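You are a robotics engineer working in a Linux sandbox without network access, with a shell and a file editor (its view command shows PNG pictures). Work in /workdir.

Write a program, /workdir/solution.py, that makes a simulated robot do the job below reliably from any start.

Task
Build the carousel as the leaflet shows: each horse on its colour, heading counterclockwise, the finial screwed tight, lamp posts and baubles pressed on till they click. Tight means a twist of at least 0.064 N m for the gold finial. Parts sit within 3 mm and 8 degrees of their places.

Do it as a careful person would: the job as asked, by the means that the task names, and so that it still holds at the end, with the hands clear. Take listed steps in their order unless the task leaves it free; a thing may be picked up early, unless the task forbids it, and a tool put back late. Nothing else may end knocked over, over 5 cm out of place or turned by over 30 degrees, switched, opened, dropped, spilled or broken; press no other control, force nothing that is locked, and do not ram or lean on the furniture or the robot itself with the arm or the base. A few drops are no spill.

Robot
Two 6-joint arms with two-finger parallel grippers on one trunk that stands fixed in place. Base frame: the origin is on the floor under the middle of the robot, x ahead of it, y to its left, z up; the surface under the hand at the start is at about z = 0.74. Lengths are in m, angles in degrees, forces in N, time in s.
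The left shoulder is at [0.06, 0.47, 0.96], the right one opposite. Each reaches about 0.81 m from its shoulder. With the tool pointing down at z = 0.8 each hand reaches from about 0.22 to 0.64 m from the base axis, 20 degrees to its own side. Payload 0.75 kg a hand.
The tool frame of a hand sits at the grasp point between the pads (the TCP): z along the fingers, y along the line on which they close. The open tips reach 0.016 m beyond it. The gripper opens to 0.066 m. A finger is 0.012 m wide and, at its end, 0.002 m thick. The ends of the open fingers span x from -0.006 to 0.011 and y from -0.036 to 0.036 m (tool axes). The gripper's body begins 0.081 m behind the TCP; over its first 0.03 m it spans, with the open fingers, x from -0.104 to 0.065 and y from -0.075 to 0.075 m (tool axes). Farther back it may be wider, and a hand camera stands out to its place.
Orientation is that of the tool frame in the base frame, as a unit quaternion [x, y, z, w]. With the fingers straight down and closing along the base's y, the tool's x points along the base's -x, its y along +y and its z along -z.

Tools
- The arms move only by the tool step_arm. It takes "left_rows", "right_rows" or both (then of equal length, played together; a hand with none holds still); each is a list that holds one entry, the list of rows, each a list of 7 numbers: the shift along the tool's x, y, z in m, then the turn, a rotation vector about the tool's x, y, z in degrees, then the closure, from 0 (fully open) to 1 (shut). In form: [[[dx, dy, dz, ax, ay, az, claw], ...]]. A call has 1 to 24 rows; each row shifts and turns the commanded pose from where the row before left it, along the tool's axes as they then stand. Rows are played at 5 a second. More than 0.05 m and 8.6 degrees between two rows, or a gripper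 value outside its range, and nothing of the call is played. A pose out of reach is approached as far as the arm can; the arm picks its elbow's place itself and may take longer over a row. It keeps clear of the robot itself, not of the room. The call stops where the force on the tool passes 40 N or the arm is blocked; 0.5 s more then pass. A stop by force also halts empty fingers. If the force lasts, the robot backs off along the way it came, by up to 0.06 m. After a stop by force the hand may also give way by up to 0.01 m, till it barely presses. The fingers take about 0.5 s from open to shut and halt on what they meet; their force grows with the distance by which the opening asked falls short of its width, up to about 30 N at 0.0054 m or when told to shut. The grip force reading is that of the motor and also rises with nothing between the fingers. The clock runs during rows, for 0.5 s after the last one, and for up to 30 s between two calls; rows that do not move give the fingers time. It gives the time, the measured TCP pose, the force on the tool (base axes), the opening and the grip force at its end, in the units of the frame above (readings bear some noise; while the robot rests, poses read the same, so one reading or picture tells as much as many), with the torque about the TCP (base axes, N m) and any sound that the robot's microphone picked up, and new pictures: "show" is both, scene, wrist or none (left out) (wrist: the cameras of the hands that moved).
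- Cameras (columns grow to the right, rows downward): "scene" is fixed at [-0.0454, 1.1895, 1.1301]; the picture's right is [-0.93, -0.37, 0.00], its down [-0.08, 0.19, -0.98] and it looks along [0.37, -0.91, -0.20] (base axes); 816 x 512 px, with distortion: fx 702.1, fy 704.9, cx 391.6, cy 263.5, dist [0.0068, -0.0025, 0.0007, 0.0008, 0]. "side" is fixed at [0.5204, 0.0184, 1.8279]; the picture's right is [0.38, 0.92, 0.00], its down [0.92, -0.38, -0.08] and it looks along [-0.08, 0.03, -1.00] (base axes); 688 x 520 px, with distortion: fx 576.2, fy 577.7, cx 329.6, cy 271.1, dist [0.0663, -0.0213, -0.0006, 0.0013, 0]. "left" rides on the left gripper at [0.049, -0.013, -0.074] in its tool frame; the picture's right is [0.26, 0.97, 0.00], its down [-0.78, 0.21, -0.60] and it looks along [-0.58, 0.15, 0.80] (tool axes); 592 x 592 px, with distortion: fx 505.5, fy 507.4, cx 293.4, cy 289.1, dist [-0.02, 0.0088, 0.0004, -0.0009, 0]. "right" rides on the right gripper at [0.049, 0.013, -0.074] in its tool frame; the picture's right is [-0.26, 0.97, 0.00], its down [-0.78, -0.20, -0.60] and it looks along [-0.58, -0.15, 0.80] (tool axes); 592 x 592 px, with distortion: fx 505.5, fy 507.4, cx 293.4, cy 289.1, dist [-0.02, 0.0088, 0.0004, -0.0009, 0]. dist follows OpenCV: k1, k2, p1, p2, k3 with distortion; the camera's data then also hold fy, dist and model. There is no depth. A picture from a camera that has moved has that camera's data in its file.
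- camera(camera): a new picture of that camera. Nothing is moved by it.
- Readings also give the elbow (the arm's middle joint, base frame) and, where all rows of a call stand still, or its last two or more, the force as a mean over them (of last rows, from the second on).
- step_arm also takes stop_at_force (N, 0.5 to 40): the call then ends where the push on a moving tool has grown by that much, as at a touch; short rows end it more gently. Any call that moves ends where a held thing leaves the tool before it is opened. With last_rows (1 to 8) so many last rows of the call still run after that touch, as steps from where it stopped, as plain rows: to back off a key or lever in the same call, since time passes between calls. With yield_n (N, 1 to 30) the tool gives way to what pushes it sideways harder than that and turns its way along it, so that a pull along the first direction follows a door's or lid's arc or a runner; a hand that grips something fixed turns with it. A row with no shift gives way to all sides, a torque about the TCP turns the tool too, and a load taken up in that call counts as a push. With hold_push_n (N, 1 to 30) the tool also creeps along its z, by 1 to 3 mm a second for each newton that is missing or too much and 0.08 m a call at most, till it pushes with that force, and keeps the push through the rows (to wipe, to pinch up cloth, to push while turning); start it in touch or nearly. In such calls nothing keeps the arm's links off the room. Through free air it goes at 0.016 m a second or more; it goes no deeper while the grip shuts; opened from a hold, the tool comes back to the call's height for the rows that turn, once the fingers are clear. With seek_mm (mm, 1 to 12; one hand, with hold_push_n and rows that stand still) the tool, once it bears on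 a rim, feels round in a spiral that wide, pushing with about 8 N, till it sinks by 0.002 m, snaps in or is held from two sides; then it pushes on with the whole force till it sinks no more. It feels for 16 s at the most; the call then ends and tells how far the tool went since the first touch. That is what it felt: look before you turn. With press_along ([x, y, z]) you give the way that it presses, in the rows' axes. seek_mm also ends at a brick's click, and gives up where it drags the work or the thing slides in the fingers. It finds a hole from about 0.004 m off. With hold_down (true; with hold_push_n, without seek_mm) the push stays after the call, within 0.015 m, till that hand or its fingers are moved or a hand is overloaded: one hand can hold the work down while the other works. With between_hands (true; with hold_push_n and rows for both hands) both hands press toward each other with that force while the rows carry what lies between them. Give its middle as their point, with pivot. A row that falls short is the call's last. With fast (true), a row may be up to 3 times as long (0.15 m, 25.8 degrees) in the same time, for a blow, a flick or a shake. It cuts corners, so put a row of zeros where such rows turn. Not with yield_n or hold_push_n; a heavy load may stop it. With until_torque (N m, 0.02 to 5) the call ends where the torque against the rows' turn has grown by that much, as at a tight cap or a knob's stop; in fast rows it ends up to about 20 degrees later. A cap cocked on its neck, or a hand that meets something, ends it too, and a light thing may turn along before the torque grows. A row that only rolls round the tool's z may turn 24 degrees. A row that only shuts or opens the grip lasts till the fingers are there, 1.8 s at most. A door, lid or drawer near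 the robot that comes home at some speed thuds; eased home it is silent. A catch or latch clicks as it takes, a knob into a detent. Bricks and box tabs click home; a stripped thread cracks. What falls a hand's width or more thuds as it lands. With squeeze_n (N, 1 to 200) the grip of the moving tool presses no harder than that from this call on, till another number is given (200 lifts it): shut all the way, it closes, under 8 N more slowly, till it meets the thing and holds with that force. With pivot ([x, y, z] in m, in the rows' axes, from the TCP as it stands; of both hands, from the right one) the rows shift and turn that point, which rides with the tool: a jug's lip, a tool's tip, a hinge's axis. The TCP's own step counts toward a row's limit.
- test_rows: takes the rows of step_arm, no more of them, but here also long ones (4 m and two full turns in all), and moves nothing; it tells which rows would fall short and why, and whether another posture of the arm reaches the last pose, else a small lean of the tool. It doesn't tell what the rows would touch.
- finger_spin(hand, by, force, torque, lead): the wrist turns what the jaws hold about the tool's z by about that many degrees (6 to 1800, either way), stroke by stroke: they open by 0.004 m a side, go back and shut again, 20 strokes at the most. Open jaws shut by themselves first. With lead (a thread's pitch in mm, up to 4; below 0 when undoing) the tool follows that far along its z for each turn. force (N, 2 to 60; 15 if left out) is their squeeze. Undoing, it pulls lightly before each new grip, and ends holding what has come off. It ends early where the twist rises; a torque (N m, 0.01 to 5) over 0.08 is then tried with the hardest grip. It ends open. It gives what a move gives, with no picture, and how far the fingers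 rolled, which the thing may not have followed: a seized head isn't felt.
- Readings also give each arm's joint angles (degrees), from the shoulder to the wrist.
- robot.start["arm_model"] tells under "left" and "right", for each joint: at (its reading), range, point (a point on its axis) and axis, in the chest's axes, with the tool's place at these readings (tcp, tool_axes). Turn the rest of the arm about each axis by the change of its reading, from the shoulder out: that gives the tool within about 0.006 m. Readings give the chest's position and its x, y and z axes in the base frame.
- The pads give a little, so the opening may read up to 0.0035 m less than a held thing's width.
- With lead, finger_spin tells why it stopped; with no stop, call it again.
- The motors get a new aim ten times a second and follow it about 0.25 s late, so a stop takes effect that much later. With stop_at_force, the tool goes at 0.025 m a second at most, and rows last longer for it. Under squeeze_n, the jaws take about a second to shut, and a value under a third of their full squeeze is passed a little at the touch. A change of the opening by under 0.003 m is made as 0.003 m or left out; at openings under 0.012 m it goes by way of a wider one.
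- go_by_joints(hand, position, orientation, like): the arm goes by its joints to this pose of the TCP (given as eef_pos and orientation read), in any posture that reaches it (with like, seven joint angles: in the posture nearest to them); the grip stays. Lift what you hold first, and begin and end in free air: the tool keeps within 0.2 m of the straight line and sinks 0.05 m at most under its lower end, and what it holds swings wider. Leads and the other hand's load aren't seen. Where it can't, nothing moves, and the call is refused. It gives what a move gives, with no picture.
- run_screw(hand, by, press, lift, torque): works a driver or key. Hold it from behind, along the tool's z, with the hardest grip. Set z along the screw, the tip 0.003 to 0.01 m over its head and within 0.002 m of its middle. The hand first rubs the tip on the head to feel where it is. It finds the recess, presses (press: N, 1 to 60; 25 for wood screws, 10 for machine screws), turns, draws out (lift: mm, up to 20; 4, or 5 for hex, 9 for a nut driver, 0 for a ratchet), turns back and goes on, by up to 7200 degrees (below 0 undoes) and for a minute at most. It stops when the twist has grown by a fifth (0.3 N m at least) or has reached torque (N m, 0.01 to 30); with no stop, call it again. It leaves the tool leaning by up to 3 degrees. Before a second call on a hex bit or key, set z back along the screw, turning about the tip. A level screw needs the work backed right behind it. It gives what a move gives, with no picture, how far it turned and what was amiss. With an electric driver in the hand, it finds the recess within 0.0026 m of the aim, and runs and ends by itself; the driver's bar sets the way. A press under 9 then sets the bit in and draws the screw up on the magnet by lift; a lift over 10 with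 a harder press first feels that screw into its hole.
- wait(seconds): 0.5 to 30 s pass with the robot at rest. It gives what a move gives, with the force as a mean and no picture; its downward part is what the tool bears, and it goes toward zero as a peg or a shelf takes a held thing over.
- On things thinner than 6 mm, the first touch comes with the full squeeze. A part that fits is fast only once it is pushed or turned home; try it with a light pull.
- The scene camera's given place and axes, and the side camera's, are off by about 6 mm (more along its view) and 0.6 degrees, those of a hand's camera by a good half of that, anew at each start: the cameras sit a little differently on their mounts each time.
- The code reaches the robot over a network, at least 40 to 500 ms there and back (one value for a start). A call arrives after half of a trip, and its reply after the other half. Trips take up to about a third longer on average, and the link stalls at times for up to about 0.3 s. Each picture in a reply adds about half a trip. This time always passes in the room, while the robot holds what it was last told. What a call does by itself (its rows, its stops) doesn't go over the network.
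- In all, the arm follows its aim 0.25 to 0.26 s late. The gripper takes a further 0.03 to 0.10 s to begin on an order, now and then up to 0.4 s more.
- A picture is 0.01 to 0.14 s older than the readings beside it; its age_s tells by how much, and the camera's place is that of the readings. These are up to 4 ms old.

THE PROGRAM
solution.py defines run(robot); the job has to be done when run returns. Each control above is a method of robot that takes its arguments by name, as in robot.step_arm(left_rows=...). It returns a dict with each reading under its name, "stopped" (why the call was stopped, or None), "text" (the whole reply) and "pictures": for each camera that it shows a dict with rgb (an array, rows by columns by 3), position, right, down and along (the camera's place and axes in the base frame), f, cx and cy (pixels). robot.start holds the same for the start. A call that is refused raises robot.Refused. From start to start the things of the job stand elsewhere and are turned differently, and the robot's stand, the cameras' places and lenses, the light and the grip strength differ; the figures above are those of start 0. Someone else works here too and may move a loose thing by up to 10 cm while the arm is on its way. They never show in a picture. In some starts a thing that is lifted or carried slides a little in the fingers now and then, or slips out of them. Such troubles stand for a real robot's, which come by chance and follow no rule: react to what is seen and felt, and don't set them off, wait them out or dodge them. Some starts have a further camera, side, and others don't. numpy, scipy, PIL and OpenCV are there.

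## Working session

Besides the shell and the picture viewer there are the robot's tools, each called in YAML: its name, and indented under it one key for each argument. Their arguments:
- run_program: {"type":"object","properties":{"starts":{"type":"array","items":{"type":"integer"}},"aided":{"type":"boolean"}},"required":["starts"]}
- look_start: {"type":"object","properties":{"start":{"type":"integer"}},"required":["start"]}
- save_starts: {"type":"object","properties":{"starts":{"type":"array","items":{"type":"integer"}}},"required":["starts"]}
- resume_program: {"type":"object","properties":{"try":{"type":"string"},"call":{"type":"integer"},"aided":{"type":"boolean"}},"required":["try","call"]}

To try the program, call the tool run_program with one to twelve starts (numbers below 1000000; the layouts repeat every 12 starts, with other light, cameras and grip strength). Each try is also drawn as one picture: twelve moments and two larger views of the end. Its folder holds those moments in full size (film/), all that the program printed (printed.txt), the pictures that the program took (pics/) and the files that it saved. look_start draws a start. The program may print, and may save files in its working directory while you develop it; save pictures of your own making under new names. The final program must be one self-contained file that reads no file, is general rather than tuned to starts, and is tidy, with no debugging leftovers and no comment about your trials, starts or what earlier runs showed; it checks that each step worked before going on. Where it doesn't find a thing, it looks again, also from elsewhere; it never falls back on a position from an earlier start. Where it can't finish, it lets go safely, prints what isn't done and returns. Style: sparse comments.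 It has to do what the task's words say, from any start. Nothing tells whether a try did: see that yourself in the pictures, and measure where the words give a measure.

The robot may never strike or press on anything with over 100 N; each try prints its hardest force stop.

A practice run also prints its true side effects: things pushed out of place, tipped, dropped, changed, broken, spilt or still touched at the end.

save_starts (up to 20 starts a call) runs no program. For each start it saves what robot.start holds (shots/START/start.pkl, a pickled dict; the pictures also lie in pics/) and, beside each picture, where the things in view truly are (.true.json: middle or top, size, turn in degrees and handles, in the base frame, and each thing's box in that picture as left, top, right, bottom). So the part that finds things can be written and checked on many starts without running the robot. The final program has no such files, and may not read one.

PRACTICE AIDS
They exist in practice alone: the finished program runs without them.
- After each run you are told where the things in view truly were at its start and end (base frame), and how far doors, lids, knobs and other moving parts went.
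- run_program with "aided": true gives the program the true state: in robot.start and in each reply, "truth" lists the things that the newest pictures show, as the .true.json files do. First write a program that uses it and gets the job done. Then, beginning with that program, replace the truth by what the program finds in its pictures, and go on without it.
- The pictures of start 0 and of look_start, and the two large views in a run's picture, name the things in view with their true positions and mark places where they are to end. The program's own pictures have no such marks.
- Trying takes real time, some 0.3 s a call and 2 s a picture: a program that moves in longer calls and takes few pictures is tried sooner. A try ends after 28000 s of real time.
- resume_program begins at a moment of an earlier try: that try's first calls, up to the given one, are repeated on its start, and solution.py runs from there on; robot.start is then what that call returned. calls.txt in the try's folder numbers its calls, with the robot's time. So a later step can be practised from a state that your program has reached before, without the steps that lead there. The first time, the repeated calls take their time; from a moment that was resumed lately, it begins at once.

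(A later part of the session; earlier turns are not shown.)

```bash
cd /workdir; cat src/70_bench.py; cat src/50_room.py
```

```text
# ---------------------------------------------------------------- the bench as the robot knows it

WORK_AREA = (np.abs(SEARCH_AREA[..., :2] - (-0.06, 0)) < (0.27, 0.56)).all(2)
ON_DECK = norm(SEARCH_AREA[..., :2], axis=2) < DECK_RADIUS
SWEEPS = ([(0.13, 0.02), (0.1, 0.17), (0.1, 0.34), (-0.04, 0.42), (-0.19, 0.36), (-0.03, 0.22), (-0.19, 0.15), (-0.17, -0.02)],
          [(0.12, 0.09), (0.12, 0.26), (0.04, 0.46), (-0.13, 0.48), (-0.25, 0.3), (-0.11, 0.28), (-0.1, 0.1), (-0.26, 0.05)])
DECK_IN_PLACE = DECK, np.eye(4)
RESTING_SPREAD = 6, 6, 1.5, 2, 2, 15
BERTH = shift(*combos((-3, 3), (-3, 3)) * MM)


class Part:
    """One of the things to be fitted; its pose is the last one known."""

    def __init__(self, kind):
        self.kind, self.shape, self.pose, self.state, self.moves = kind, kind.shape, None, MISSING, 0

    @property
    def middle(self):
        return apply(self.pose, [self.shape.middle])[0]


class Bench:
    """Both arms, the parts and the fixed things around them."""

    def __init__(self, robot):
        self.robot = robot
        self.arms = [Arm(robot, side) for side in ("left", "right")]
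        self.parts = [Part(kind) for kind in SEARCH_ORDER for _ in range(4 if kind in (POST, BAUBLE) else 1)]
        self.clutter = np.zeros_like(WORK_AREA)
        self.scenery = np.float32(np.maximum(0.06, TABLE_Z + 1.9 * (FLOOR_PLAN[..., 0] - 0.15)))

    def those(self, state, *kinds):
        return [part for part in self.parts if part.state == state and (not kinds or part.kind in kinds)]

    def things(self, *without):
        """The (shape, pose) pairs of the deck and of the parts that lie about or are fitted."""
        return [DECK_IN_PLACE] + [(p.shape, p.pose) for p in self.those(LOOSE) + self.those(FITTED) if p not in without]

    def around(self, point):
        return [part for part in self.those(LOOSE) if norm(part.middle - point) < part.shape.radius + 5 * MM]

    def terrain(self, *without):
        """The height map without these parts. Standing horses tip at a touch and get a wider berth."""
        berths = [(horse.shape, offset @ horse.pose) for horse in self.those(LOOSE, *HORSES) + self.those(FITTED, *HORSES)
                  if horse not in without and horse.pose[2, 2] > 0.9 for offset in BERTH]
        return Terrain(self.scenery, self.things(*without) + berths)

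    def other(self, arm):
        return self.arms[arm is self.arms[0]]

    def nearer(self, point):
        return min(self.arms, key=lambda arm: norm(arm.base[:2, 3] - point[:2]))

    def surroundings(self, arm):
        other = self.other(arm)
        return Terrain(self.scenery, self.things(), limbs(other) + burden(other))

    def move(self, arm, q):
        """Takes an arm to a posture, round the parts and the other arm."""
        travel(arm, q, self.surroundings(arm))

    def move_to_best(self, arm, postures, costs):
        """Takes an arm to the cheapest of these postures that it can get to; gives its index."""
        for _ in range(min(len(postures), 4)):
            index = costs.argmin()
            try:
                self.move(arm, postures[index])
                return index
            except NoWay:
                costs = costs + 9 * bell((postures - postures[index]) * JOINT_WEIGHTS, 15 * DEG)
        raise NoWay(f"the {arm.side} camera cannot be brought there")

    def park(self, arm):
        """Takes an arm out of the way, and first the other one if that shuts it in."""
        if np.abs(arm.q - PARKED).max() > 6 * DEG:
            try:
                self.move(arm, PARKED)
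            except NoWay:
                self.move(self.other(arm), PARKED)
                self.move(arm, PARKED)

    def open_wide(self, arm):
        """Opens an empty hand, where there is room for that."""
        if arm.claw and not arm.part:
            if not self.terrain().clears(arm.tool()[None], FULL_OPENING, 3 * MM)[0]:
                self.park(arm)
            arm.rest(2, FULL_OPENING)

    def look_at(self, arm, target, distance, sight=DOWN, margin=0.03):
        """Takes a picture of a point, from as near to this line of sight as the arm can."""
        self.park(self.other(arm))
        self.open_wide(arm)
        q, sights, cost = viewpoints(arm, target, distance * np.array([0.85, 1, 1.15]), self.terrain(), margin)
        cost += 6 * (cast(target - 5 * MM * DOWN, -sights, self.things(*self.around(target)))[0] < distance)
        self.move_to_best(arm, q, cost + 8 * norm(sights - sight, axis=1) ** 2 + 0.2 * norm(q - arm.q, axis=1))
        view = arm.look()
        view.screens += burden(arm)
        return view

    def look_round(self, arm, shots):
        """Pictures for those of the shots (arguments of look_at) that the arm gets to."""
        views = []
        for shot in shots:
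            with suppress(NoWay):
                views.append(self.look_at(arm, *shot))
        if not views:
            raise NoWay(f"the {arm.side} camera cannot be brought there")
        return views

    def find_deck(self, arm):
        for target in ((0, 0, 0), (0, 0.15, 0), (0, -0.15, 0), (-0.12, 0, 0), (-0.12, 0.25, 0), (-0.12, -0.25, 0)):
            view = self.look_at(arm, np.array(target), 0.34, margin=0.07)
            guess = spot_deck(view, 0.3, np.arange(0, 360, 10) * DEG)
            sighting = guess is not None and sight_deck(view, guess)
            if sighting:
                arm.stand = inv(guess) @ arm.stand
                arm.calibrate(view.q, *sighting)
                return view
        raise Trouble("the carousel's deck is not to be seen")

    def calibrate(self, arm, count=10):
        """Looks at the deck from postures that differ as much as they can; gives the views."""
        views = [self.find_deck(arm)]
        terrain, visited = self.terrain(), [arm.q]
        while len(views) < count:
            if len(visited) > 2 * count:
                raise Trouble("the deck is not seen well enough")
            margin = 0.06 if len(views) < 4 else 0.025
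            q, sights, cost = viewpoints(arm, np.zeros(3), (0.17, 0.22, 0.28, 0.34), terrain, margin)
            novelty = norm((q[:, None] - visited) * (3, 2, 1.5, 1, 1, 0.8), axis=2).min(1)
            cost = 0.3 * cost + 0.12 * norm(q - arm.q, axis=1) + 9 * (sights[:, 2] > -0.55) - novelty
            visited.append(q[self.move_to_best(arm, q, cost)])
            view = arm.look()
            guess = spot_deck(view, 0.07, np.arange(-8, 9, 4) * DEG)
            sighting = guess is not None and sight_deck(view, guess)
            if sighting:
                arm.calibrate(view.q, *sighting)
                views.append(view)
        for view in views:
            arm.locate(view)
        return views

    def sweep(self, arm, spots):
        """Pictures of this arm's half of the bench."""
        return self.look_round(arm, [(np.array([x, -arm.signs[0] * y, TRAY_Z]), 0.3) for x, y in spots])

    def bareness(self, views):
        for view in views:
            view.cover([DECK_IN_PLACE])
        return poll(SEARCH_AREA, views, [WOOD, GREY])

    def platform(self):
        """A height map of what the arms stand on."""
        left, right = (arm.base[:3, 3] for arm in self.arms)
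        ahead = (FLOOR_PLAN - left[:2]) @ unit(np.cross(left - right, -DOWN))[:2]
        beside = np.minimum(norm(FLOOR_PLAN - left[:2], axis=2), norm(FLOOR_PLAN - right[:2], axis=2))
        return np.select([beside < 0.125, ahead < 0.13], [left[2], left[2] - 0.11], TABLE_Z)

    def map_scenery(self, views):
        """Whatever wide thing hides the table, and is neither deck nor canopy, counts as a steep mound."""
        known = norm(SEARCH_AREA[..., :2], axis=2) < 0.105
        for canopy in self.those(LOOSE, CANOPY):
            known |= norm(SEARCH_AREA[..., :2] - canopy.pose[:2, 3], axis=2) < 0.09
        clutter = cv2.morphologyEx(np.uint8((self.bareness(views) < 0.4) & ~known), cv2.MORPH_OPEN, disc_mask(7))
        clutter |= np.maximum.accumulate(clutter * (SEARCH_AREA[..., 0] > TRAY_HIGH[0]))
        self.clutter = cv2.dilate(clutter, disc_mask(1)) > 0
        wide = cv2.resize(np.uint8(self.clutter), FLOOR_PLAN.shape[1::-1], interpolation=cv2.INTER_NEAREST)
        mound = 0.01 * wide + 2.2 * CELL * cv2.distanceTransform(wide, cv2.DIST_L2, 3)
        mound = np.minimum(mound, np.where(FLOOR_PLAN[..., 0] > TRAY_HIGH[0], 0.35, 0.11))
        self.scenery = np.float32(np.max([ground(FLOOR_PLAN), TABLE_Z + mound, self.platform()], 0))
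        stamp(self.scenery, TRAY, np.eye(4))

    def seek(self, views, kinds=SEARCH_ORDER):
        """Looks in these views for the missing parts, first off the deck and then on it."""
        bare = self.bareness(views)
        busy = (cv2.dilate(np.uint8(bare < 0.5), disc_mask(2)) > 0) & ~self.clutter
        for on_deck, kind in itertools.product((False, True), kinds):
            missing, things = self.those(MISSING, kind), self.things()
            if missing:
                area = ON_DECK if on_deck else WORK_AREA & (bare < 0.3 if kind is CANOPY else busy)
                for view in views:
                    view.cover(things[on_deck:])
                for part, pose in zip(missing, search(kind, views, things, len(missing), area, on_deck)):
                    part.pose, part.state = pose, LOOSE

    def single_out(self, part, views):
        """Covers what hides a part in these views or lies beside it."""
        for view in views:
            view.cover(not_behind(self.things(part), view.pose[:3, 3], apply(part.pose, part.shape.points[:80])))

    def sight(self, part, views, least=0.4):
        """Sets a part's pose right by close views."""
        kind, things = part.kind, self.things(part)
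        self.single_out(part, views)
        near = climb(part.shape, part.pose[None], views)[0][0]
        fits = [refine(kind, start, views, things, anchored(kind, start, RESTING_SPREAD), (12, 7, 4, 3, 2))
                for start in (part.pose, near, *look_alikes(kind, near))]
        pose, quality = best_fit([(fits[0][0], fits[0][1] + 0.04), *fits])
        if quality < least:
            part.state = MISSING
            raise Trouble(f"the {kind.name} is not where it was")
        part.pose = right_way_round(kind, facing(kind.period * (kind not in COLUMNS), part.pose, pose), views)
        part.state = LOOSE

    def review(self, views):
        """Counts those loose parts as missing whose places these views show without them."""
        for part in self.those(LOOSE):
            near = [view for view in views if view.holds(view.project(apply(part.pose, part.shape.points[:20]))).all()]
            for view in near:
                view.cover(self.things(part))
            near = [view for view in near if view.shows(view.project(apply(part.pose, part.shape.points[:40]))).mean() > 0.7]
            if near and likeness(part.shape, climb(part.shape, part.pose[None], near[:3])[0][:1], near[:3])[0] < 0.15:
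                part.state = MISSING

    def survey(self):
        """Calibrates the arms and finds the parts and the things around them."""
        views = []
        for arm in self.arms:
            views += self.calibrate(arm) + self.sweep(arm, SWEEPS[0])
        self.map_bench(views)
        if self.those(MISSING):
            self.map_bench(views + [view for arm in self.arms for view in self.sweep(arm, SWEEPS[1])])

    def map_bench(self, views):
        self.seek(views, [CANOPY])
        self.map_scenery(views)
        self.seek(views)

    def find(self):
        """Looks for the missing parts: about where they were, then all over the bench."""
        views = []
        for part in self.those(MISSING):
            if part.state == MISSING and part.pose is not None:
                spot = np.r_[part.middle[:2], ground(part.middle)]
                near = self.look_round(self.nearer(spot), [(spot, 0.25, unit(DOWN + (x, y, 0)))
                                                           for x, y in ((-0.2, 0), (0.3, 0.6), (0.3, -0.6))])
                self.review(near)
                with suppress(Trouble):
                    self.sight(part, near, 0.6)
                self.seek(near)
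                views += near
        for spots in SWEEPS:
            if self.those(MISSING):
                views += [view for arm in self.arms for view in self.sweep(arm, spots)]
                self.review(views)
                self.seek(views)

# ---------------------------------------------------------------- room to move

CELL = 1.5 * MM
CORNER = np.array([-0.45, -0.8])
FLOOR_PLAN = CORNER + CELL * np.moveaxis(np.mgrid[:600, :1068], 0, -1)
TRAVEL_MARGINS = np.array([3, 10, 20]) * MM


def hand_points():
    """Points on a fingertip, on the rest of that finger and on the hand's body, in tool axes."""
    body = prism(oblong(-20, 22, -77, 77), -98, -72, BLACK) + prism(oblong(20, 64, -25, 25), -93, -69, BLACK)
    body += prism(oblong(-113, -65, -22, 22), -134, -98, BLACK) + prism(oblong(-65, 20, -25, 25), -130, -90, BLACK)
    body += hull(np.c_[oblong(-38, 22, -40, 40), [-135] * 4], np.c_[oblong(-24, 22, -77, 77), [-98] * 4], BLACK)[:4]
    body += lathe([(38, -240), (38, -130, BLACK)], 12)
    tip = np.r_[FINGER.vertices, FINGER.points]
    finger = np.r_[FINGER.vertices, Shape([(c / MM, BLACK) for c in FINGER.corners], 9).points]
    return tip[tip[:, 2] > -8 * MM], finger[finger[:, 2] <= -8 * MM], Shape(body, 15)


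TIP_POINTS, FINGER_POINTS, BODY = hand_points()
BODY_POINTS = BODY.points
SLEEVE = Shape(lathe([(0, 0), (40, 0, BLACK), (40, 330), (0, 330)], 8), 22)


def limbs(arm):
    """The (shape, pose) pairs of an arm from the elbow on."""
    _, fore, tool = (arm.base @ link for link in links(arm.q + arm.errors[:6]))
    return [(FINGER, tool @ shift(y=arm.opening / 2)), (FINGER_MATE, tool @ shift(y=-arm.opening / 2)), (BODY, tool),
            (SLEEVE, fore)]


def burden(arm):
    return [(arm.part.shape, arm.tool() @ arm.hold)] if arm.part else []


def cells(points):
    return np.clip(((points[..., :2] - CORNER) / CELL + 0.5).astype(int), 0, np.array(FLOOR_PLAN.shape[:2]) - 1)


def stamp(heights, shape, pose):
    """Raises the height map to cover a shape."""
    points = apply(pose, np.r_[shape.points, shape.vertices])
    np.maximum.at(heights, tuple(cells(points).T), points[:, 2])


class Terrain:
    """A height map of everything that the hands must stay clear of, and the things that hang above it."""

    def __init__(self, heights, things=(), hanging=()):
        self.heights, self.widened = heights.copy(), {}
        for shape, pose in things:
            stamp(self.heights, shape, pose)
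        self.hanging = hanging and cKDTree(np.concatenate([apply(pose, shape.points[:600]) for shape, pose in hanging]))

    def height(self, points, margin):
        size = 2 * round(margin / CELL) + 1
        if size not in self.widened:
            self.widened[size] = cv2.dilate(self.heights, cv2.getStructuringElement(cv2.MORPH_ELLIPSE, (size, size)))
        index = cells(points)
        return self.widened[size][index[..., 0], index[..., 1]]

    def headroom(self, poses, points, margin):
        """For each pose, the least height of its points over all that lies within the margin of them."""
        rooms = [np.zeros(0)]
        for first in range(0, len(poses), 400):
            placed_points = apply(np.float32(poses[first:first + 400]), np.float32(points))
            rooms.append((placed_points[..., 2] - self.height(placed_points, margin)).min(1))
        return np.concatenate(rooms)

    def clears(self, tools, opening, extra=0.0):
        """Whether the hand is free at each of these poses; extra widens its margins."""
        free = np.ones(len(tools), bool)
        for points, margin, lift in ((TIP_POINTS, 1.5 * MM, -1.5 * MM), (FINGER_POINTS, 3 * MM, 0)):
            points = points + (0, opening / 2, 0)
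            free[free] = self.headroom(tools[free], np.r_[points, points * (1, -1, 1)], margin + extra) > lift
        free[free] = self.headroom(tools[free], BODY_POINTS, 9 * MM + extra) > 5 * MM + extra
        return free

    def passes(self, arm, postures, margin):
        """Whether the hand and its load keep this far from everything in each posture."""
        fingers = np.r_[FINGER.vertices, FINGER_POINTS] + (0, arm.opening / 2, 0)
        points = np.r_[fingers, fingers * (1, -1, 1), BODY_POINTS]
        if arm.part:
            points = np.r_[points, apply(arm.hold, arm.part.shape.points[:400])]
        tools = arm.tool(postures)
        free = (self.headroom(tools, points, margin) > margin) & self.spares(arm, postures)
        if self.hanging:
            sleeves = arm.base @ links(postures[free] + arm.errors[:6])[1]
            limb = np.concatenate([apply(tools[free], points[::2]), apply(sleeves, SLEEVE.points)], 1)
            free[free] = np.isinf(self.hanging.query(limb, distance_upper_bound=margin + 12 * MM)[0]).all(1)
        return free

    def spares(self, arm, postures):
        """Whether the forearm is free in each posture."""
        return self.headroom(arm.base @ links(postures + arm.errors[:6])[1], SLEEVE.points, 15 * MM) > 5 * MM


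def detours(arm, q):
    """Postures above and behind this one."""
    lifted = q - np.array([6, 14, 26])[:, None] * DEG * SHOULDER
    backed = arm.joints(shift(z=np.array([0.01, 0.04, 0.06])) @ arm.tool(q) @ shift(z=np.array([-0.04, -0.04, -0.1])), q)
    return np.r_[lifted, backed, [np.r_[q[0], PARKED[1:5], q[5]]]]


def leeway(arm, postures, terrain):
    """How many of the margins the arm keeps in each posture."""
    return sum(terrain.passes(arm, postures, margin) for margin in TRAVEL_MARGINS)


def travel(arm, goal, terrain):
    """Takes the arm to a posture: straight up out of a tight place, across by its joints and straight down."""
    def clear_above(q):
        postures = arm.joints(raised(arm.tool(q), np.arange(0, 55, 10) * MM), q)
        room = leeway(arm, postures, terrain)
        usable = np.logical_and.accumulate(np.r_[True, np.isfinite(arm.cost(postures[1:]))] & (room >= room[0]))
        index = (room * usable).argmax()
        return postures[index] if index else q

    start, top = clear_above(arm.q), clear_above(goal)
    if start is not arm.q:
        arm.glide(arm.tool(start))
    cross(arm, top, terrain)
    if top is not goal:
        arm.glide(arm.tool(goal))


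def cross(arm, goal, terrain):
    """Takes the arm to a posture by its joints, round what is in the way."""
    def blocked(a, b):
        path = np.linspace(a, b, 3 + int(norm((b - a) * JOINT_WEIGHTS) / (1.2 * DEG)))
        from_ends = norm(arm.tool(path)[:, None, :3, 3] - arm.tool(ends)[:, :3, 3], axis=2)
        needed = np.minimum((end_levels + np.maximum(from_ends // (20 * MM) - 1, -0.5)).min(1), len(TRAVEL_MARGINS))
        return (leeway(arm, path, terrain) < np.floor(needed)).any()

    ends = np.array([arm.q, goal])
    end_levels = leeway(arm, ends, terrain)
    nodes = np.r_[detours(arm, arm.q), detours(arm, goal)]
    share = RANDOM.uniform(0, 1, (80, 1))
    scatter = RANDOM.normal((0, -12, 0, 0, 0, 0), (14, 14, 20, 25, 25, 25), (80, 6)) * DEG
    nodes = np.r_[nodes, share * arm.q + (1 - share) * goal + scatter]
    nodes = nodes[arm.cost(nodes) < 6]
    nodes = np.r_[ends, nodes[terrain.passes(arm, nodes, TRAVEL_MARGINS[-1])]]
    lengths = norm((nodes - nodes[:, None]) * JOINT_WEIGHTS, axis=2) + 20 * DEG
    here, checked, refusals = 0, set(), 0
    for _ in range(300):
        costs, onward = dijkstra(lengths, indices=1, return_predecessors=True)
        if not np.isfinite(costs[here]):
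            break
        route = [here]
        while route[-1] != 1:
            route.append(onward[route[-1]])
        a, b = next((leg for leg in zip(route, route[1:]) if leg not in checked), route[:2])
        if (a, b) not in checked:
            checked.add((a, b))
            if not blocked(nodes[a], nodes[b]):
                continue
        elif swing_far(arm, nodes[b]):
            if b == 1:
                return
            here = b
            continue
        elif (refusals := refusals + 1) > 3:
            break
        lengths[a, b] = lengths[b, a] = np.inf
    arm.mishaps.append(goal)
    raise NoWay(f"the {arm.side} arm finds no free way")


def swing_far(arm, goal, depth=2):
    """Swings to a posture, by halves where the robot refuses the whole way."""
    return arm.swing(goal) or depth > 0 and swing_far(arm, (arm.q + goal) / 2, depth - 1) and swing_far(
        arm, goal, depth - 1)


def viewpoints(arm, target, distances, terrain, margin):
    """Postures from which the arm's camera sees the target past its load: the postures, their lines of sight and costs."""
    azimuth, lean, spin, distance = combos(range(0, 360, 30), (8, 22, 36, 50, 64), range(0, 360, 30), distances)
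    cameras = turn(Z, azimuth * DEG) @ turn(Y, np.pi - lean * DEG) @ turn(Z, spin * DEG) @ arm.mount
    sights = cameras[:, :3, :3] @ unit(np.array([-0.33 * arm.signs[0], -0.15, 1] if arm.part else [0, 0, 1]))
    cameras[:, :3, 3] = target - sights * distance[:, None]
    q = arm.joints(cameras @ inv(arm.mount))
    cost = arm.cost(q)
    good = np.isfinite(cost)
    good[good] = terrain.passes(arm, q[good], margin)
    return q[good], sights[good], cost[good]
```

```bash
cd /workdir; cat src/64_grips.py; cat src/66_raking.py; cat src/10_core.py
```

```text
# ---------------------------------------------------------------- grips

SLANTS = np.array([0, 15, 25, 33, 40, 47, 54, 62, 75, 90, 105, 120, 135, -15, -25, -33, -40, -47, -54, -62, -75, -90,
                   -105, -120, -135]) * DEG
SLANT_COSTS = np.where(np.abs(SLANTS) > 80 * DEG, np.inf, 0.5 * SLANTS ** 2)
SPIN_STEP = 7.5 * DEG
SPINS = turn(Z, np.arange(48) * SPIN_STEP)
FINGER_ROOM, RELEASE_ROOM, HOVER, LINE_UP = np.array([11, 5, 35, 12]) * MM
HOP_COST = 3.0


def holds(kind, on_its_side=False):
    """For each slant of the fingers against a part's axis, the part's pose in the hand that pinches it.

    At positive slants the camera is above the fingers when the part is upright."""
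    sin, cos = np.abs(np.sin(SLANTS)), np.cos(SLANTS)
    depth = kind.width / 2 if kind not in HORSES else 6 * MM if on_its_side else 20 * MM
    beyond = np.minimum(8 * MM * sin, depth - MM - PAD_HALF * np.abs(cos))
    height = kind.grip_height - PAD_HALF * (1 - sin) * np.sign(cos)
    return shift(*PAD_END) @ turn(Y, np.pi - SLANTS) @ shift(np.sign(SLANTS) * beyond, 0, -height)


def grips(kind, poses):
    """The hand's pose for each pose of a part, slant and spin."""
    return np.reshape([pose @ SPINS @ inv(holds(kind, abs(pose[2, 1]) > 0.5))[:, None] for pose in poses],
                      (-1, len(SLANTS), len(SPINS), 4, 4))


def levelled(kind, pose):
    """A round part's pose, turned about its axis till its y axis is level."""
    return pose if kind.period else pose @ turn(Z, np.arctan2(-pose[2, 1], -pose[2, 0]))


def effort(arm, tools, terrain, opening, rise=HOVER / 2):
    """A cost for working at each of these tool poses, which are reached from above; infinite where it cannot be."""
    shape, tools = tools.shape[:-2], tools.reshape(-1, 4, 4)
    cost = np.where(tools[:, 2, 2] < 0.1, 0, np.inf)
    q = arm.joints(tools)
    cost += arm.cost(q) + 0.3 * arm.cost(arm.joints(raised(tools, rise), q))
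    good = np.isfinite(cost)
    good[good] = terrain.clears(tools[good], opening)
    good[good] = terrain.spares(arm, q[good])
    cost[good] += 1.0 * ~terrain.clears(tools[good], opening, 3 * MM)
    cost[good] += 0.6 * (terrain.headroom(tools[good], BODY_POINTS, 20 * MM) < 5 * MM)
    return np.where(good, cost, np.inf).reshape(shape)


def alike(kind, costs):
    """The least of the costs of spins that give the same grip."""
    return costs.reshape(*costs.shape[:-1], -1, round(kind.period / SPIN_STEP) or 1).min(-2)


def symmetries(kind):
    return SPINS[::round(kind.period / SPIN_STEP) or 1]


def attitudes(azimuths, leans, spins):
    """Turns of the tool in which its fingers close about level."""
    azimuth, lean, spin = combos(azimuths, leans, spins) * DEG
    poses = turn(Z, azimuth) @ turn(Y, np.pi - lean) @ turn(Z, spin)
    return poses[np.abs(poses[:, 2, 1]) < 0.4]


def odd_grips(part, turns, depths):
    """Yields sets of grips with these turns that do for moving a part: tool poses, their opening and their costs."""
    skews = np.arcsin(np.minimum(np.abs(turns[:, :3, 1] @ part.pose[:3, 2]), 1))
    for height, width, least, greatest in part.kind.pinches:
        for most, depth in itertools.product((greatest,) if least else (8 * DEG, greatest), depths):
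            chosen = (skews >= least) & (skews <= most)
            tools = shift(*apply(part.pose, [(0, 0, height)])[0]) @ turns[chosen] @ shift(-PAD_END[0], 0, -depth * MM)
            costs = 2 * np.minimum(skews[chosen], 0.6) + 3 * np.abs(tools[:, 2, 1]) + 0.5 * tools[:, 2, 2] + 0.2 * depth - 1.6
            if len(tools):
                yield tools, width + 8 * MM + 15 * MM * np.sin(most - least), costs


def any_grip(part, arm, terrain):
    """The best of the odd grips: its cost, the tool's pose and the opening."""
    best = np.inf, None, None
    turns = attitudes(range(0, 360, 10), range(0, 60, 5), range(0, 360, 10))
    if part.kind in HORSES:
        turns = turns[np.abs(turns[:, :3, 2] @ part.pose[:3, 2]) < 0.4]
    for tools, opening, costs in odd_grips(part, turns, (10.5, 13)):
        costs = costs + effort(arm, tools, terrain, opening) + 2.5 * (part.kind in HORSES)
        if costs.min() < best[0]:
            best = costs.min(), tools[costs.argmin()], opening
    return best


def efforts(kind, poses, arms, terrain, room, rise=HOVER / 2):
    """The effort for each arm, pose of a part, slant and spin."""
    return np.array([effort(arm, grips(kind, poses), terrain, kind.width + room, rise) for arm in arms])


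def best_grip(part, arms, terrain, ahead=0.0, onward=(0.5, 0.5)):
    """The cheapest grip on a part: its cost, the arm, the tool's pose and the opening.

    `ahead` holds the costs that follow each arm, slant and spin, `onward` those that follow each arm's odd grips."""
    kind, options = part.kind, []
    pose = levelled(kind, part.pose)
    tools = grips(kind, [pose])[0]
    if kind in HORSES:
        forward, _, upward = np.moveaxis(tools[..., :3, 2] @ pose[:3, :3], -1, 0)
        head_in_way = (forward < -0.3) & (upward > -0.2)
        ahead = ahead + np.where(head_in_way, np.inf, 4 * np.maximum(upward + 0.2, 0))
    for room, penalty in ((FINGER_ROOM, 0), (7 * MM, 0.7)):
        costs = efforts(kind, pose[None], arms, terrain, room)[:, 0] + ahead + 6 * np.abs(tools[..., 2, 1]) + penalty
        side, slant, spin = np.unravel_index(costs.argmin(), costs.shape)
        options.append((costs.min(), arms[side], tools[slant, spin], kind.width + room))
    for arm, later in zip(arms, onward):
        if min(option[0] for option in options) > later + 1.5:
            cost, tool, opening = any_grip(part, arm, terrain)
            options.append((cost + later, arm, tool, opening))
    return min(options, key=lambda option: option[0])


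def best_pose(arm, poses, terrain, room, extra=0.0, rise=HOVER / 2):
    """Of these poses for the part in the hand and their equals, the cheapest: its cost, index and pose."""
    if not len(poses):
        return np.inf, None, None
    poses = poses[:, None] @ symmetries(arm.part.kind)
    costs = effort(arm, poses @ inv(arm.hold), terrain, arm.opening + room, rise) + np.reshape(extra, (-1, 1))
    index = np.unravel_index(costs.argmin(), costs.shape)
    return costs[index], index[0], poses[index]


def remote(points, arms):
    """Whether these points lie near the end of the arms' reach or near the nook behind the deck."""
    reach = np.min([norm(points[..., :2] - arm.base[:2, 3], axis=-1) for arm in arms], 0)
    return (reach > 0.61) | (norm(points[..., :2] - KEY_SPOT[:2], axis=-1) < 0.17)


def free_spots(radius, arms, terrain, whim=0.0):
    """Places on free, level ground near either arm and between them; `whim` varies the choice."""
    heights = terrain.heights
    level = np.abs(heights - ground(FLOOR_PLAN)) + cv2.morphologyEx(heights, cv2.MORPH_GRADIENT, disc_mask(1)) < MM
    level[tuple(cells(TRAY_SOCKETS).T)] = False
    level &= (FLOOR_PLAN[..., 0] > -0.29) & (np.abs(FLOOR_PLAN[..., 1]) < 0.55) & ~remote(FLOOR_PLAN, arms)
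    spare = CELL * cv2.distanceTransform(np.uint8(level & (heights < -0.02)), cv2.DIST_L2, 3) - radius
    fair = np.where(spare > 8 * MM, np.minimum(spare, 0.045), -9) - 0.03 * norm(FLOOR_PLAN - (-0.1, 0), axis=2)
    fair += whim * cv2.resize(RANDOM.normal(size=(20, 36)), fair.shape[::-1], interpolation=cv2.INTER_CUBIC)
    off = np.array([np.abs(norm(FLOOR_PLAN - arm.base[:2, 3], axis=2) - 0.48) for arm in arms])
    scores = [fair - 0.3 * remoteness for remoteness in (*off, off.max(0))]
    return [FLOOR_PLAN[np.unravel_index(score.argmax(), score.shape)] for score in scores if score.max() > -1]


def resting_places(part, arms, terrain):
    """Poses in which a part can be put down: standing, and lying if it lies now.

    For a part that has been put down again and again, other spots are tried."""
    kind, lying = part.kind, part.pose[2, 2] < 0.8
    attitudes = list(turn(Z, np.arange(0, kind.period or 1e-6, 30 * DEG)))
    if lying and kind is not CANOPY:
        spin = np.arctan2(part.pose[2, 1], -part.pose[2, 0])
        attitudes += list(turn(Z, np.arange(0, 360, 30) * DEG) @ turn(Y, kind.rests[1]) @ turn(Z, spin))
    radius = kind.shape.radius if lying or kind is CANOPY else 20 * MM
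    spots = free_spots(radius, arms, terrain, 4 * MM * np.clip(part.moves - 2, 0, 4))
    places = [shift(*spot) @ attitude @ shift(z=-kind.shape.middle[2]) for spot in spots for attitude in attitudes]
    return dropped(kind.shape, np.reshape(places, (-1, 4, 4)))


class Route:
    """The cheapest way to get a part into a grip that serves all the goals, putting it down and taking it anew if need be."""

    def __init__(self, part, goals, arms, terrain):
        kind = part.kind
        self.places = resting_places(part, arms, terrain)
        rests = alike(kind, efforts(kind, self.places, arms, terrain, FINGER_ROOM))
        ahead = alike(kind, efforts(kind, goals, arms, terrain, RELEASE_ROOM, kind.mouth + LINE_UP)).mean(1)
        ahead = ahead + SLANT_COSTS[:, None]
        wobbly = (self.places[:, 2, 2] > 0.9) * (kind is POST) * 2.0
        for _ in range(3):
            self.worth = (rests + ahead[:, None]).min((0, 2, 3), initial=np.inf) + HOP_COST + wobbly
            ahead = np.minimum(ahead, (rests + self.worth[:, None, None]).min(1, initial=np.inf))
        tilting = np.abs(self.places[:, 2, 2] - part.pose[2, 2])
        onward = (rests.min((2, 3)) + self.worth + 10 * tilting).min(1, initial=np.inf) + 1
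        self.cost, self.arm, self.tool, self.opening = best_grip(
            part, arms, terrain, np.tile(ahead, len(SPINS) // ahead.shape[2]), onward)


def longest_stroke(arm, pose, hold, terrain):
    """The longest row of hand poses that turns the finial clockwise where it stands."""
    tools = np.tile(pose @ SPINS[::-1] @ inv(hold), (2, 1, 1))
    costs, q = effort(arm, tools, terrain, FINIAL.width + FINGER_ROOM), arm.joints(tools)
    best, first = slice(0, 0), 0
    for last in range(len(tools)):
        if costs[last] > 2.5:
            first = last + 1
        elif np.abs(q[last] - q[last - 1]).max() > 20 * DEG:
            first = last
        if best.stop - best.start < last + 1 - first <= 22:
            best = slice(first, last + 1)
    return tools[best]

# ---------------------------------------------------------------- pushing parts out of corners

PUSH_LENGTHS = np.array([12, 22, 34]) * MM
PUSH_GRID = combos(range(-84, 85, 4), range(-240, 241, 4)).T * MM
RAKE_GAP, RAKE_LIFT, RUN_UP, ROLL_ON = np.array([4, 3, 22, 7]) * MM
RAKE_HALVES = np.array([8, 5]) * MM
RAKE_CORNERS = np.c_[combos((-8, 8), (-5, 5), [0]), combos((-2, 2), (-2, 2), [15]), combos((-22, 22), (-6, 6), [30])].T * MM


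class Raking:
    """Plans the pushes that bring a part to where a hand gets at it, from every spot near it.

    A bauble goes where it is pushed; the other parts roll square to their axis or slide along it."""

    def __init__(self, part, arms, terrain):
        self.part, self.terrain = part, terrain
        points = apply(part.pose, part.shape.points[:150])
        self.body = points - np.r_[part.middle[:2], points[:, 2].min()]
        spots = part.middle[:2] + PUSH_GRID[np.argsort(norm(PUSH_GRID, axis=1))]
        spots = np.c_[spots, ground(spots)]
        free = self.free(np.float32(spots[:, None]) + np.float32(self.body * (1, 1, 0.75) + (0, 0, 2.5 * MM)), 0)[1]
        self.spots = spots[np.r_[True, free[1:] & (spots[1:, 2] < 0)]]
        self.axle = part.kind is not BAUBLE and abs(part.pose[2, 2]) < 0.8
        self.headings = np.arctan2(*part.pose[1::-1, 2]) * self.axle + np.arange(0, 360, 90 if self.axle else 15) * DEG
        self.ahead = turn(Z, self.headings)[:, None, :3, 0]
        self.backs = RAKE_GAP - (self.body @ self.ahead[:, 0].T).min(0)
        distance = np.min([norm(self.spots[:, :2] - arm.base[:2, 3], axis=1) for arm in arms], 0)
        ends, tolls = self.outcomes((np.maximum(distance - 0.72, 0) / 0.02) ** 2)
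        blocked = np.where(self.roomy(), 0, np.inf)
        self.worth = 10 * distance + 25 * ~self.easy(arms)
        for _ in range(16):
            self.costs = tolls + self.worth[ends].mean(0)
            self.worth = np.minimum(self.worth, (self.costs + blocked).min((1, 2)))

    def free(self, points, margin):
        """For each set of points, whether it is free from above, and whether it is free at least under the wind-up key."""
        above = self.terrain.height(points, margin) < points[..., 2]
        by_key = (points[..., 2] < KEY_SPOT[2]) & (norm(points[..., :2] - KEY_SPOT[:2], axis=-1) < 17 * MM)
        return above.all(-1), (above | by_key & (norm(points[..., :2], axis=-1) > DECK_RADIUS + margin)).all(-1)

    def outcomes(self, remoteness):
        """For each stray, spot, heading and length of a push the spot where it ends, and what the push costs."""
        spots, tree = self.spots[:, None, None], cKDTree(self.spots[:, :2])
        strays = np.array([-1, 0, 1])[:, None, None, None]
        ways = turn(Z, self.headings[:, None] + strays * (6 if self.axle else 13) * DEG)[..., :2, 0]
        aims = spots[..., :2] + ways * (PUSH_LENGTHS + ROLL_ON * (strays == 0))[..., None]
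        rubs, ends = tree.query(aims)
        rubs += tree.query((spots[..., :2] + aims[1]) / 2)[0]
        perched = (ground(spots[:, 0] + self.body[self.body[:, 2] < 1.5 * MM]) != self.spots[:, 2:]).mean(1)
        tolls = np.maximum(rubs - 5.6 * MM, 0) / (2 * MM) + (4 * perched + remoteness)[ends]
        tolls += 12 * (ground(aims) < spots[..., 2]) + 30 * (self.spots[ends, 2] > spots[..., 2])
        return ends, 1 + tolls.mean(0)

    def rakes(self, heading, quarter, aside):
        """Poses of the rake behind a part at the origin, and whether it would meet the part from there."""
        broad = quarter % 2
        poses = turn(Z, self.headings[heading]) @ shift(-self.backs[heading] - RAKE_HALVES[broad], aside * MM, RAKE_LIFT)
        meets = np.abs(aside) * MM < RAKE_HALVES[1 - broad] - 2.5 * MM + 15 * MM * self.axle * (heading % 2)
        return poses @ turn(Z, quarter * 90 * DEG), meets

    def roomy(self):
        """For each spot, heading and length, whether there is room for the corners of the rake."""
        roomy = np.zeros((len(self.spots), len(self.headings), len(PUSH_LENGTHS)), bool)
        stations = np.r_[-RUN_UP, -RUN_UP / 2, 0, PUSH_LENGTHS + RAKE_GAP][:, None, None]
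        for heading, quarter, aside in itertools.product(range(len(self.headings)), (0, 1), (-15, -5, 0, 5, 15)):
            pose, meets = self.rakes(heading, quarter, aside)
            if meets:
                path = np.float32(stations * self.ahead[heading] + apply(pose, RAKE_CORNERS))
                above, free = self.free(np.float32(self.spots[:, None, None]) + path, 4.5 * MM)
                entry = above[:, 2] | above[:, 0] & free[:, 1] & free[:, 2]
                roomy[:, heading] |= entry[:, None] & np.logical_and.accumulate(free[:, 3:], 1)
        return roomy

    def easy(self, arms):
        """For each spot, whether a hand would get at the part there."""
        offsets = self.spots - self.spots[0]
        probes = offsets[(np.abs(wrap(offsets[:, :2], 12 * MM)) < MM).all(1)]
        good = np.zeros(len(probes), bool)
        turns = attitudes(self.headings[0] / DEG + np.arange(0, 360, 22.5), (20, 35, 47), (0, 180))
        for arm, (tools, opening, costs) in itertools.product(arms, odd_grips(self.part, turns, [10.5])):
            costs = costs + effort(arm, shift(*probes[~good].T)[:, None] @ tools, self.terrain, opening)
            good[~good] = costs.min(1) < 3.5
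        return good[cKDTree(probes).query(offsets, 2)[1]].all(1)

    def pushes(self, rake):
        """The best next pushes with the foot of the shape `rake`: its first and last poses, the part's shift, the costs."""
        options = combos(range(len(self.headings)), range(len(PUSH_LENGTHS)), range(4), (0, 1), (-15, -5, -2, 0, 2, 5, 15))
        heading, length, quarter, run_up, aside = options.astype(int)
        poses, meets = self.rakes(heading, quarter, aside)
        stations = np.linspace(-RUN_UP * run_up, PUSH_LENGTHS[length] + RAKE_GAP, 6, axis=1)
        paths = shift(*(self.spots[0] + stations[..., None] * self.ahead[heading]).T).swapaxes(0, 1) @ poses[:, None]
        costs = 4 * self.costs[0, heading, length] + 0.8 * (1 - quarter % 2) + 0.1 * np.abs(aside) + 0.5 * run_up
        costs[~meets] = np.inf
        outline = np.float32(np.r_[rake.vertices, rake.points[:150]])
        for margin, penalty in ((1.5 * MM, np.inf), (3 * MM, 8)):
            good = np.flatnonzero(np.isfinite(costs))
            above, free = self.free(apply(np.float32(paths[good]), outline), margin)
            costs[good[~(above[:, 0] & free.all(1))]] += penalty
        best = np.arange(0, len(costs), 14) + costs.reshape(-1, 14).argmin(1)
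        best = best[np.argsort(costs[best])[:min(np.isfinite(costs[best]).sum(), 36)]]
        return paths[best][:, [0, -1]], self.ahead[heading[best], 0] * PUSH_LENGTHS[length[best], None], costs[best]
"""Builds the toy carousel with both arms.

All poses are 4x4 matrices in the deck frame: origin in the middle of the carousel's deck, z up,
x toward the wind-up key. A part's own frame has its origin under its foot and z along its axis.
"""
import itertools
import re
from contextlib import contextmanager, suppress

import cv2
import numpy as np
from scipy.sparse.csgraph import dijkstra
from scipy.spatial import ConvexHull, cKDTree
from scipy.spatial.transform import Rotation

DEG = np.pi / 180
MM = 1e-3
X, Y, Z = 0, 1, 2
DOWN = np.array([0, 0, -1.0])
LOOSE, HELD, MISSING, FITTED = range(4)
RANDOM = np.random.default_rng(1)
norm = np.linalg.norm
inv = np.linalg.inv


class Trouble(Exception):
    """A step did not work out; it may be tried again."""


class NoWay(Trouble):
    """An arm cannot get to a posture."""


# ---------------------------------------------------------------- geometry

def turn(axis, angle):
    angle = np.asarray(angle, float)
    m = np.tile(np.eye(4), angle.shape + (1, 1))
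    i, j = (axis + 1) % 3, (axis + 2) % 3
    m[..., i, i] = m[..., j, j] = np.cos(angle)
    m[..., j, i] = np.sin(angle)
    m[..., i, j] = -np.sin(angle)
    return m


def shift(x=0.0, y=0.0, z=0.0):
    p = np.stack(np.broadcast_arrays(x, y, z), -1)
    m = np.tile(np.eye(4), p.shape[:-1] + (1, 1))
    m[..., :3, 3] = p
    return m


def raised(pose, height):
    return shift(z=height) @ pose


def upright(pose):
    return shift(*pose[:3, 3]) @ turn(Z, np.arctan2(pose[1, 0], pose[0, 0]))


def frame(rotation, position):
    m = shift(*position)
    m[:3, :3] = rotation
    return m


def twist(v):
    """The pose of a shift v[:3] and a rotation vector v[3:]."""
    return frame(Rotation.from_rotvec(v[3:]).as_matrix(), v[:3])


def untwist(m):
    return np.r_[m[:3, 3], Rotation.from_matrix(m[:3, :3]).as_rotvec()]


def nudged(m, v):
    """The pose m shifted by v[:3] and turned about its own origin by v[3:], both in outer axes."""
    return frame(Rotation.from_rotvec(v[3:]).as_matrix() @ m[:3, :3], m[:3, 3] + v[:3])


def gap(a, b):
    """The nudge that takes pose a to pose b."""
    rotation = Rotation.from_matrix(b[..., :3, :3] @ np.swapaxes(a[..., :3, :3], -1, -2))
    return np.concatenate([b[..., :3, 3] - a[..., :3, 3], rotation.as_rotvec()], -1)


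def apply(m, points):
    return np.asarray(points) @ np.swapaxes(m[..., :3, :3], -1, -2) + m[..., None, :3, 3]


def unit(v):
    return v / (norm(v, axis=-1, keepdims=True) + 1e-12)


def wrap(angle, period=2 * np.pi):
    return (angle + period / 2) % period - period / 2


def between(a, b):
    """The shortest rotation vector that takes direction a to direction b."""
    axis = np.cross(a, b)
    return unit(axis) * np.arctan2(norm(axis), np.dot(a, b))


def bell(offsets, spread):
    return np.exp(-0.5 * (offsets ** 2).sum(-1) / spread ** 2)


def combos(*ranges):
    return np.array(list(itertools.product(*ranges)), float).T
```

```bash
cd /workdir/runs; for f in 03[378]_*/ev.txt; do sed '/BUILT/,$d' $f; done | grep TROUBLE | sed -E 's/.*TROUBLE //; s/(left|right)/X/; s/(purple|white|pink|teal) horse/horse/' | awk -F'@' '{n=split($2,a," "); print $1 "@ " a[n-2], a[n-1], a[n]}' | sort | uniq -c | sort -rn | head -40
```

```text
     18 the X arm finds no free way @ move travel cross
     17 the X hand falls short @ fetch grasp confirm
     11 the X arm cannot follow that path @ poise land play
     10 the lamp post is not where it was @ persist find sight
      9 the lamp post does not come into a useful grip @ step set_in fetch
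      8 the lamp post is not where it was @ fetch grasp sight
      8 the horse is not where it was @ persist find sight
      8 the horse is not where it was @ fetch grasp sight
      8 the horse does not sit well @ build persist step
      7 the bauble is not where it was @ persist find sight
      7 no hand gets at the finial @ choose open_up rake
      5 the bauble does not click @ build persist step
      3 the lamp post slipped out of the hand @ lift play take_stock
      3 the lamp post is not where it was @ set_aside find sight
      3 the finial is not where it was @ persist find sight
      3 the bauble is not where it was @ move_aside grasp sight
      3 the X hand falls short @ rake push confirm
      2 the lamp post slipped out of the hand @ rest play take_stock
      2 the horse slipped out of the hand @ swing_far swing take_stock
      2 the bauble slipped out of the hand @ lift play take_stock
      2 the bauble cannot be brought to its place in this grip @ set_in enter approach
      2 the X hand falls short @ set_aside put_down confirm
      2 the X hand falls short @ peck poise confirm
      2 the X hand falls short @ move_aside grasp confirm
      2 the X camera cannot be brought there @ view_of watch move_to_best
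      2 no hand gets at the horse @ step set_in choose
      1 the upper column slipped out of the hand @ rest play take_stock
      1 the lower column slipped out of the hand @ lift play take_stock
      1 the lower column is not where it was @ set_in examine sight
      1 the lower column is not where it was @ persist find sight
      1 the lower column does not sit well in the hand @ set_in enter line_up
      1 the lower column cannot be brought to its place in this grip @ set_in enter approach
      1 the lamp post is not where it was @ rake find sight
      1 the horse is not in its place @ persist step inspect
      1 the finial slipped out of the hand @ swing_far swing take_stock
      1 the finial is not where it was @ set_aside find sight
      1 the finial is not where it was @ fetch grasp sight
      1 the finial does not sit well in the hand @ set_in enter line_up
      1 the finial does not go in @ step set_in enter
      1 the canopy slipped out of the hand @ swing_far swing take_stock
```

```bash
cd /workdir/runs; for p in "cannot follow that path" "useful grip" "no hand gets at the finial" "bauble does not click" "horse does not sit well @" "camera cannot be brought" "no hand gets at the .* horse"; do echo "== $p"; for f in 03[378]_*/ev.txt; do n=$(sed '/BUILT/,$d' $f | grep TROUBLE | grep -c "$p"); [ $n -gt 0 ] && echo -n "${f%/ev.txt}:$n "; done; echo; done; for r in 037_start146 037_start149 037_start155 038_start157 038_start159 038_start165 038_start167 033_start133; do echo $r; sed '/BUILT/,$d' $r/ev.txt | grep -A7 "clicks+0" | grep -E "press|thumb|inspect|TROUBLE" | cut -c1-150 | tail -8; done
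```

```text
== cannot follow that path
033_start136:11 
== useful grip
033_start134:9 
== no hand gets at the finial
033_start143:7 
== bauble does not click
037_start146:3 037_start149:1 038_start165:1 
== horse does not sit well @
033_start132:1 033_start137:1 033_start139:1 037_start146:1 037_start150:1 037_start152:1 038_start158:1 038_start164:1 
== camera cannot be brought
037_start155:2 
== no hand gets at the .* horse
037_start144:2 
037_start146
1265 t1988   press -> clicks+0 z-floor -2.7 F[-3.  1.  2.] xy(-5.2,2.0)
1267 t1990  TROUBLE the bauble does not click @ build persist step
1273 t1998  inspect -> (-0.4,-0.4,0.7) [-0.6  1.2 -0. ] [true-(0.5,-0.2,-0.4) tilt0 yaw37 vs tilt1 yaw-108]
1273 t1998  thumb bauble(1.5,53.2,113.7)
1283 t2017   press -> clicks+0 z-floor -1.9 F[-1.  0.  1.] xy(-4.8,2.0)
1285 t2019  TROUBLE the bauble does not click @ build persist step
1291 t2028  inspect -> (-0.2,-0.1,0.7) [-0.2 -1.4 -0. ] [true-(-0.2,0.2,0.0) tilt0 yaw45 vs tilt1 yaw-108]
1291 t2028  thumb bauble(2.2,53.8,113.3)
037_start149
1311 t2513  press -> clicks+0 z-floor -0.1 F[ 9.  4. 13.] xy(4.0,-5.5)
1319 t2526  inspect -> (0.3,-0.1,0.5) [-0.1 -0.2  0. ] [true-(0.4,0.6,-0.3) tilt0 yaw-91 vs tilt0 yaw-77]
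1319 t2526  thumb bauble(53.6,-3.6,113.6)
1330 t2550   press -> clicks+0 z-floor -9.5 F[-6. -7.  1.] xy(-1.7,-2.2)
1332 t2552  TROUBLE the bauble does not click @ build persist step
1338 t2562  inspect -> (-0.0,0.0,0.5) [ 0.3  0.2 -0. ] [true-(0.3,0.7,0.2) tilt0 yaw-61 vs tilt0 yaw-77]
1338 t2562  thumb bauble(53.7,1.3,113.1)
037_start155
1041 t1714  press -> clicks+0 z-floor 2.8 F[-3. -3. 20.] xy(1.2,-1.9)
1048 t1724  inspect -> (0.3,-0.3,0.6) [-0.3 -0.7 -0. ] [true-(0.7,0.6,-0.1) tilt0 yaw157 vs tilt0 yaw31]
1048 t1724  thumb bauble(3.2,-52.6,113.4)
1060 t1742   press -> clicks+1 z-floor 4.3 F[-8. -9. 20.] xy(5.5,-8.3)
038_start157
 512 t1014  press -> clicks+0 z-floor 2.3 F[ 3.  2. 18.] xy(0.7,-0.2)
 520 t1028  inspect -> (-0.0,-0.1,1.2) [-0.3 -0.   0. ] [true-(0.0,0.1,-0.2) tilt0 yaw-113 vs tilt0 yaw-119]
 520 t1028  thumb post(-47.0,-47.1,24.2)
 534 t1056   press -> clicks+1 z-floor 9.4 F[-1.  0. 11.] xy(1.8,-1.2)
1229 t2366  press -> clicks+0 z-floor 1.6 F[-3.  1. 18.] xy(-2.6,1.5)
1237 t2380  inspect -> (-0.2,0.2,0.5) [ 0.3  0.1 -0. ] [true-(0.1,0.1,0.1) tilt0 yaw101 vs tilt0 yaw-88]
1237 t2380  thumb bauble(-54.1,-0.1,113.2)
1253 t2413   press -> clicks+1 z-floor 5.8 F[-7. -5. 13.] xy(-3.7,1.8)
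038_start159
1455 t2845  press -> clicks+0 z-floor 2.4 F[ 1. -2. 18.] xy(1.0,2.8)
038_start165
1190 t2022  press -> clicks+0 z-floor -0.1 F[ 2. -1. 23.] xy(6.4,-6.0)
1198 t2034  inspect -> (-0.3,-0.3,0.5) [0.6 0.2 0. ] [true-(0.4,-0.4,0.1) tilt0 yaw-174 vs tilt0 yaw-3]
1198 t2034  thumb bauble(5.6,-54.6,113.2)
1209 t2051   press -> clicks+0 z-floor -1.3 F[-6. -6.  4.] xy(-1.5,-3.2)
1211 t2053  TROUBLE the bauble does not click @ build persist step
1217 t2062  inspect -> (-0.2,-0.0,0.6) [0.  0.7 0. ] [true-(-0.2,0.3,-0.1) tilt0 yaw-179 vs tilt0 yaw-6]
1217 t2062  thumb bauble(3.2,-54.3,113.4)
038_start167
 265 t466  press -> clicks+0 z-floor 2.3 F[ 6.  6. 19.] xy(-0.1,-0.8)
 274 t482  inspect -> (0.1,-0.1,1.3) [-0.2  0.1 -0. ] [true-(-0.1,0.1,-0.3) tilt0 yaw-174 vs tilt0 yaw-45]
 274 t482  thumb post(47.1,-47.1,24.3)
 287 t499   press -> clicks+1 z-floor 6.4 F[-2. -1. 23.] xy(-1.5,0.1)
1187 t1884  press -> clicks+0 z-floor 2.8 F[-6. -3. 22.] xy(1.9,-3.3)
1195 t1894  inspect -> (-0.1,-0.5,0.6) [-0.  -0.5  0. ] [true-(0.5,0.1,-0.5) tilt0 yaw-92 vs tilt0 yaw-95]
1195 t1894  thumb bauble(-0.5,-54.1,113.8)
1210 t1918   press -> clicks+1 z-floor 6.0 F[-7. -8. 11.] xy(0.5,-2.8)
033_start133
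1036 t1729  press -> clicks+0 z-floor 4.5 F[-4. -5. 24.] xy(2.3,0.6)
1044 t1740  inspect -> (0.3,-0.1,0.6) [ 0.3 -0.2  0. ] [true-(-0.5,-1.2,-0.2) tilt0 yaw-23 vs tilt0 yaw152]
1044 t1740  thumb bauble(54.5,-0.8,113.5)
1059 t1762   press -> clicks+1 z-floor 5.1 F[ 3. -1. 24.] xy(3.9,-3.8)
```

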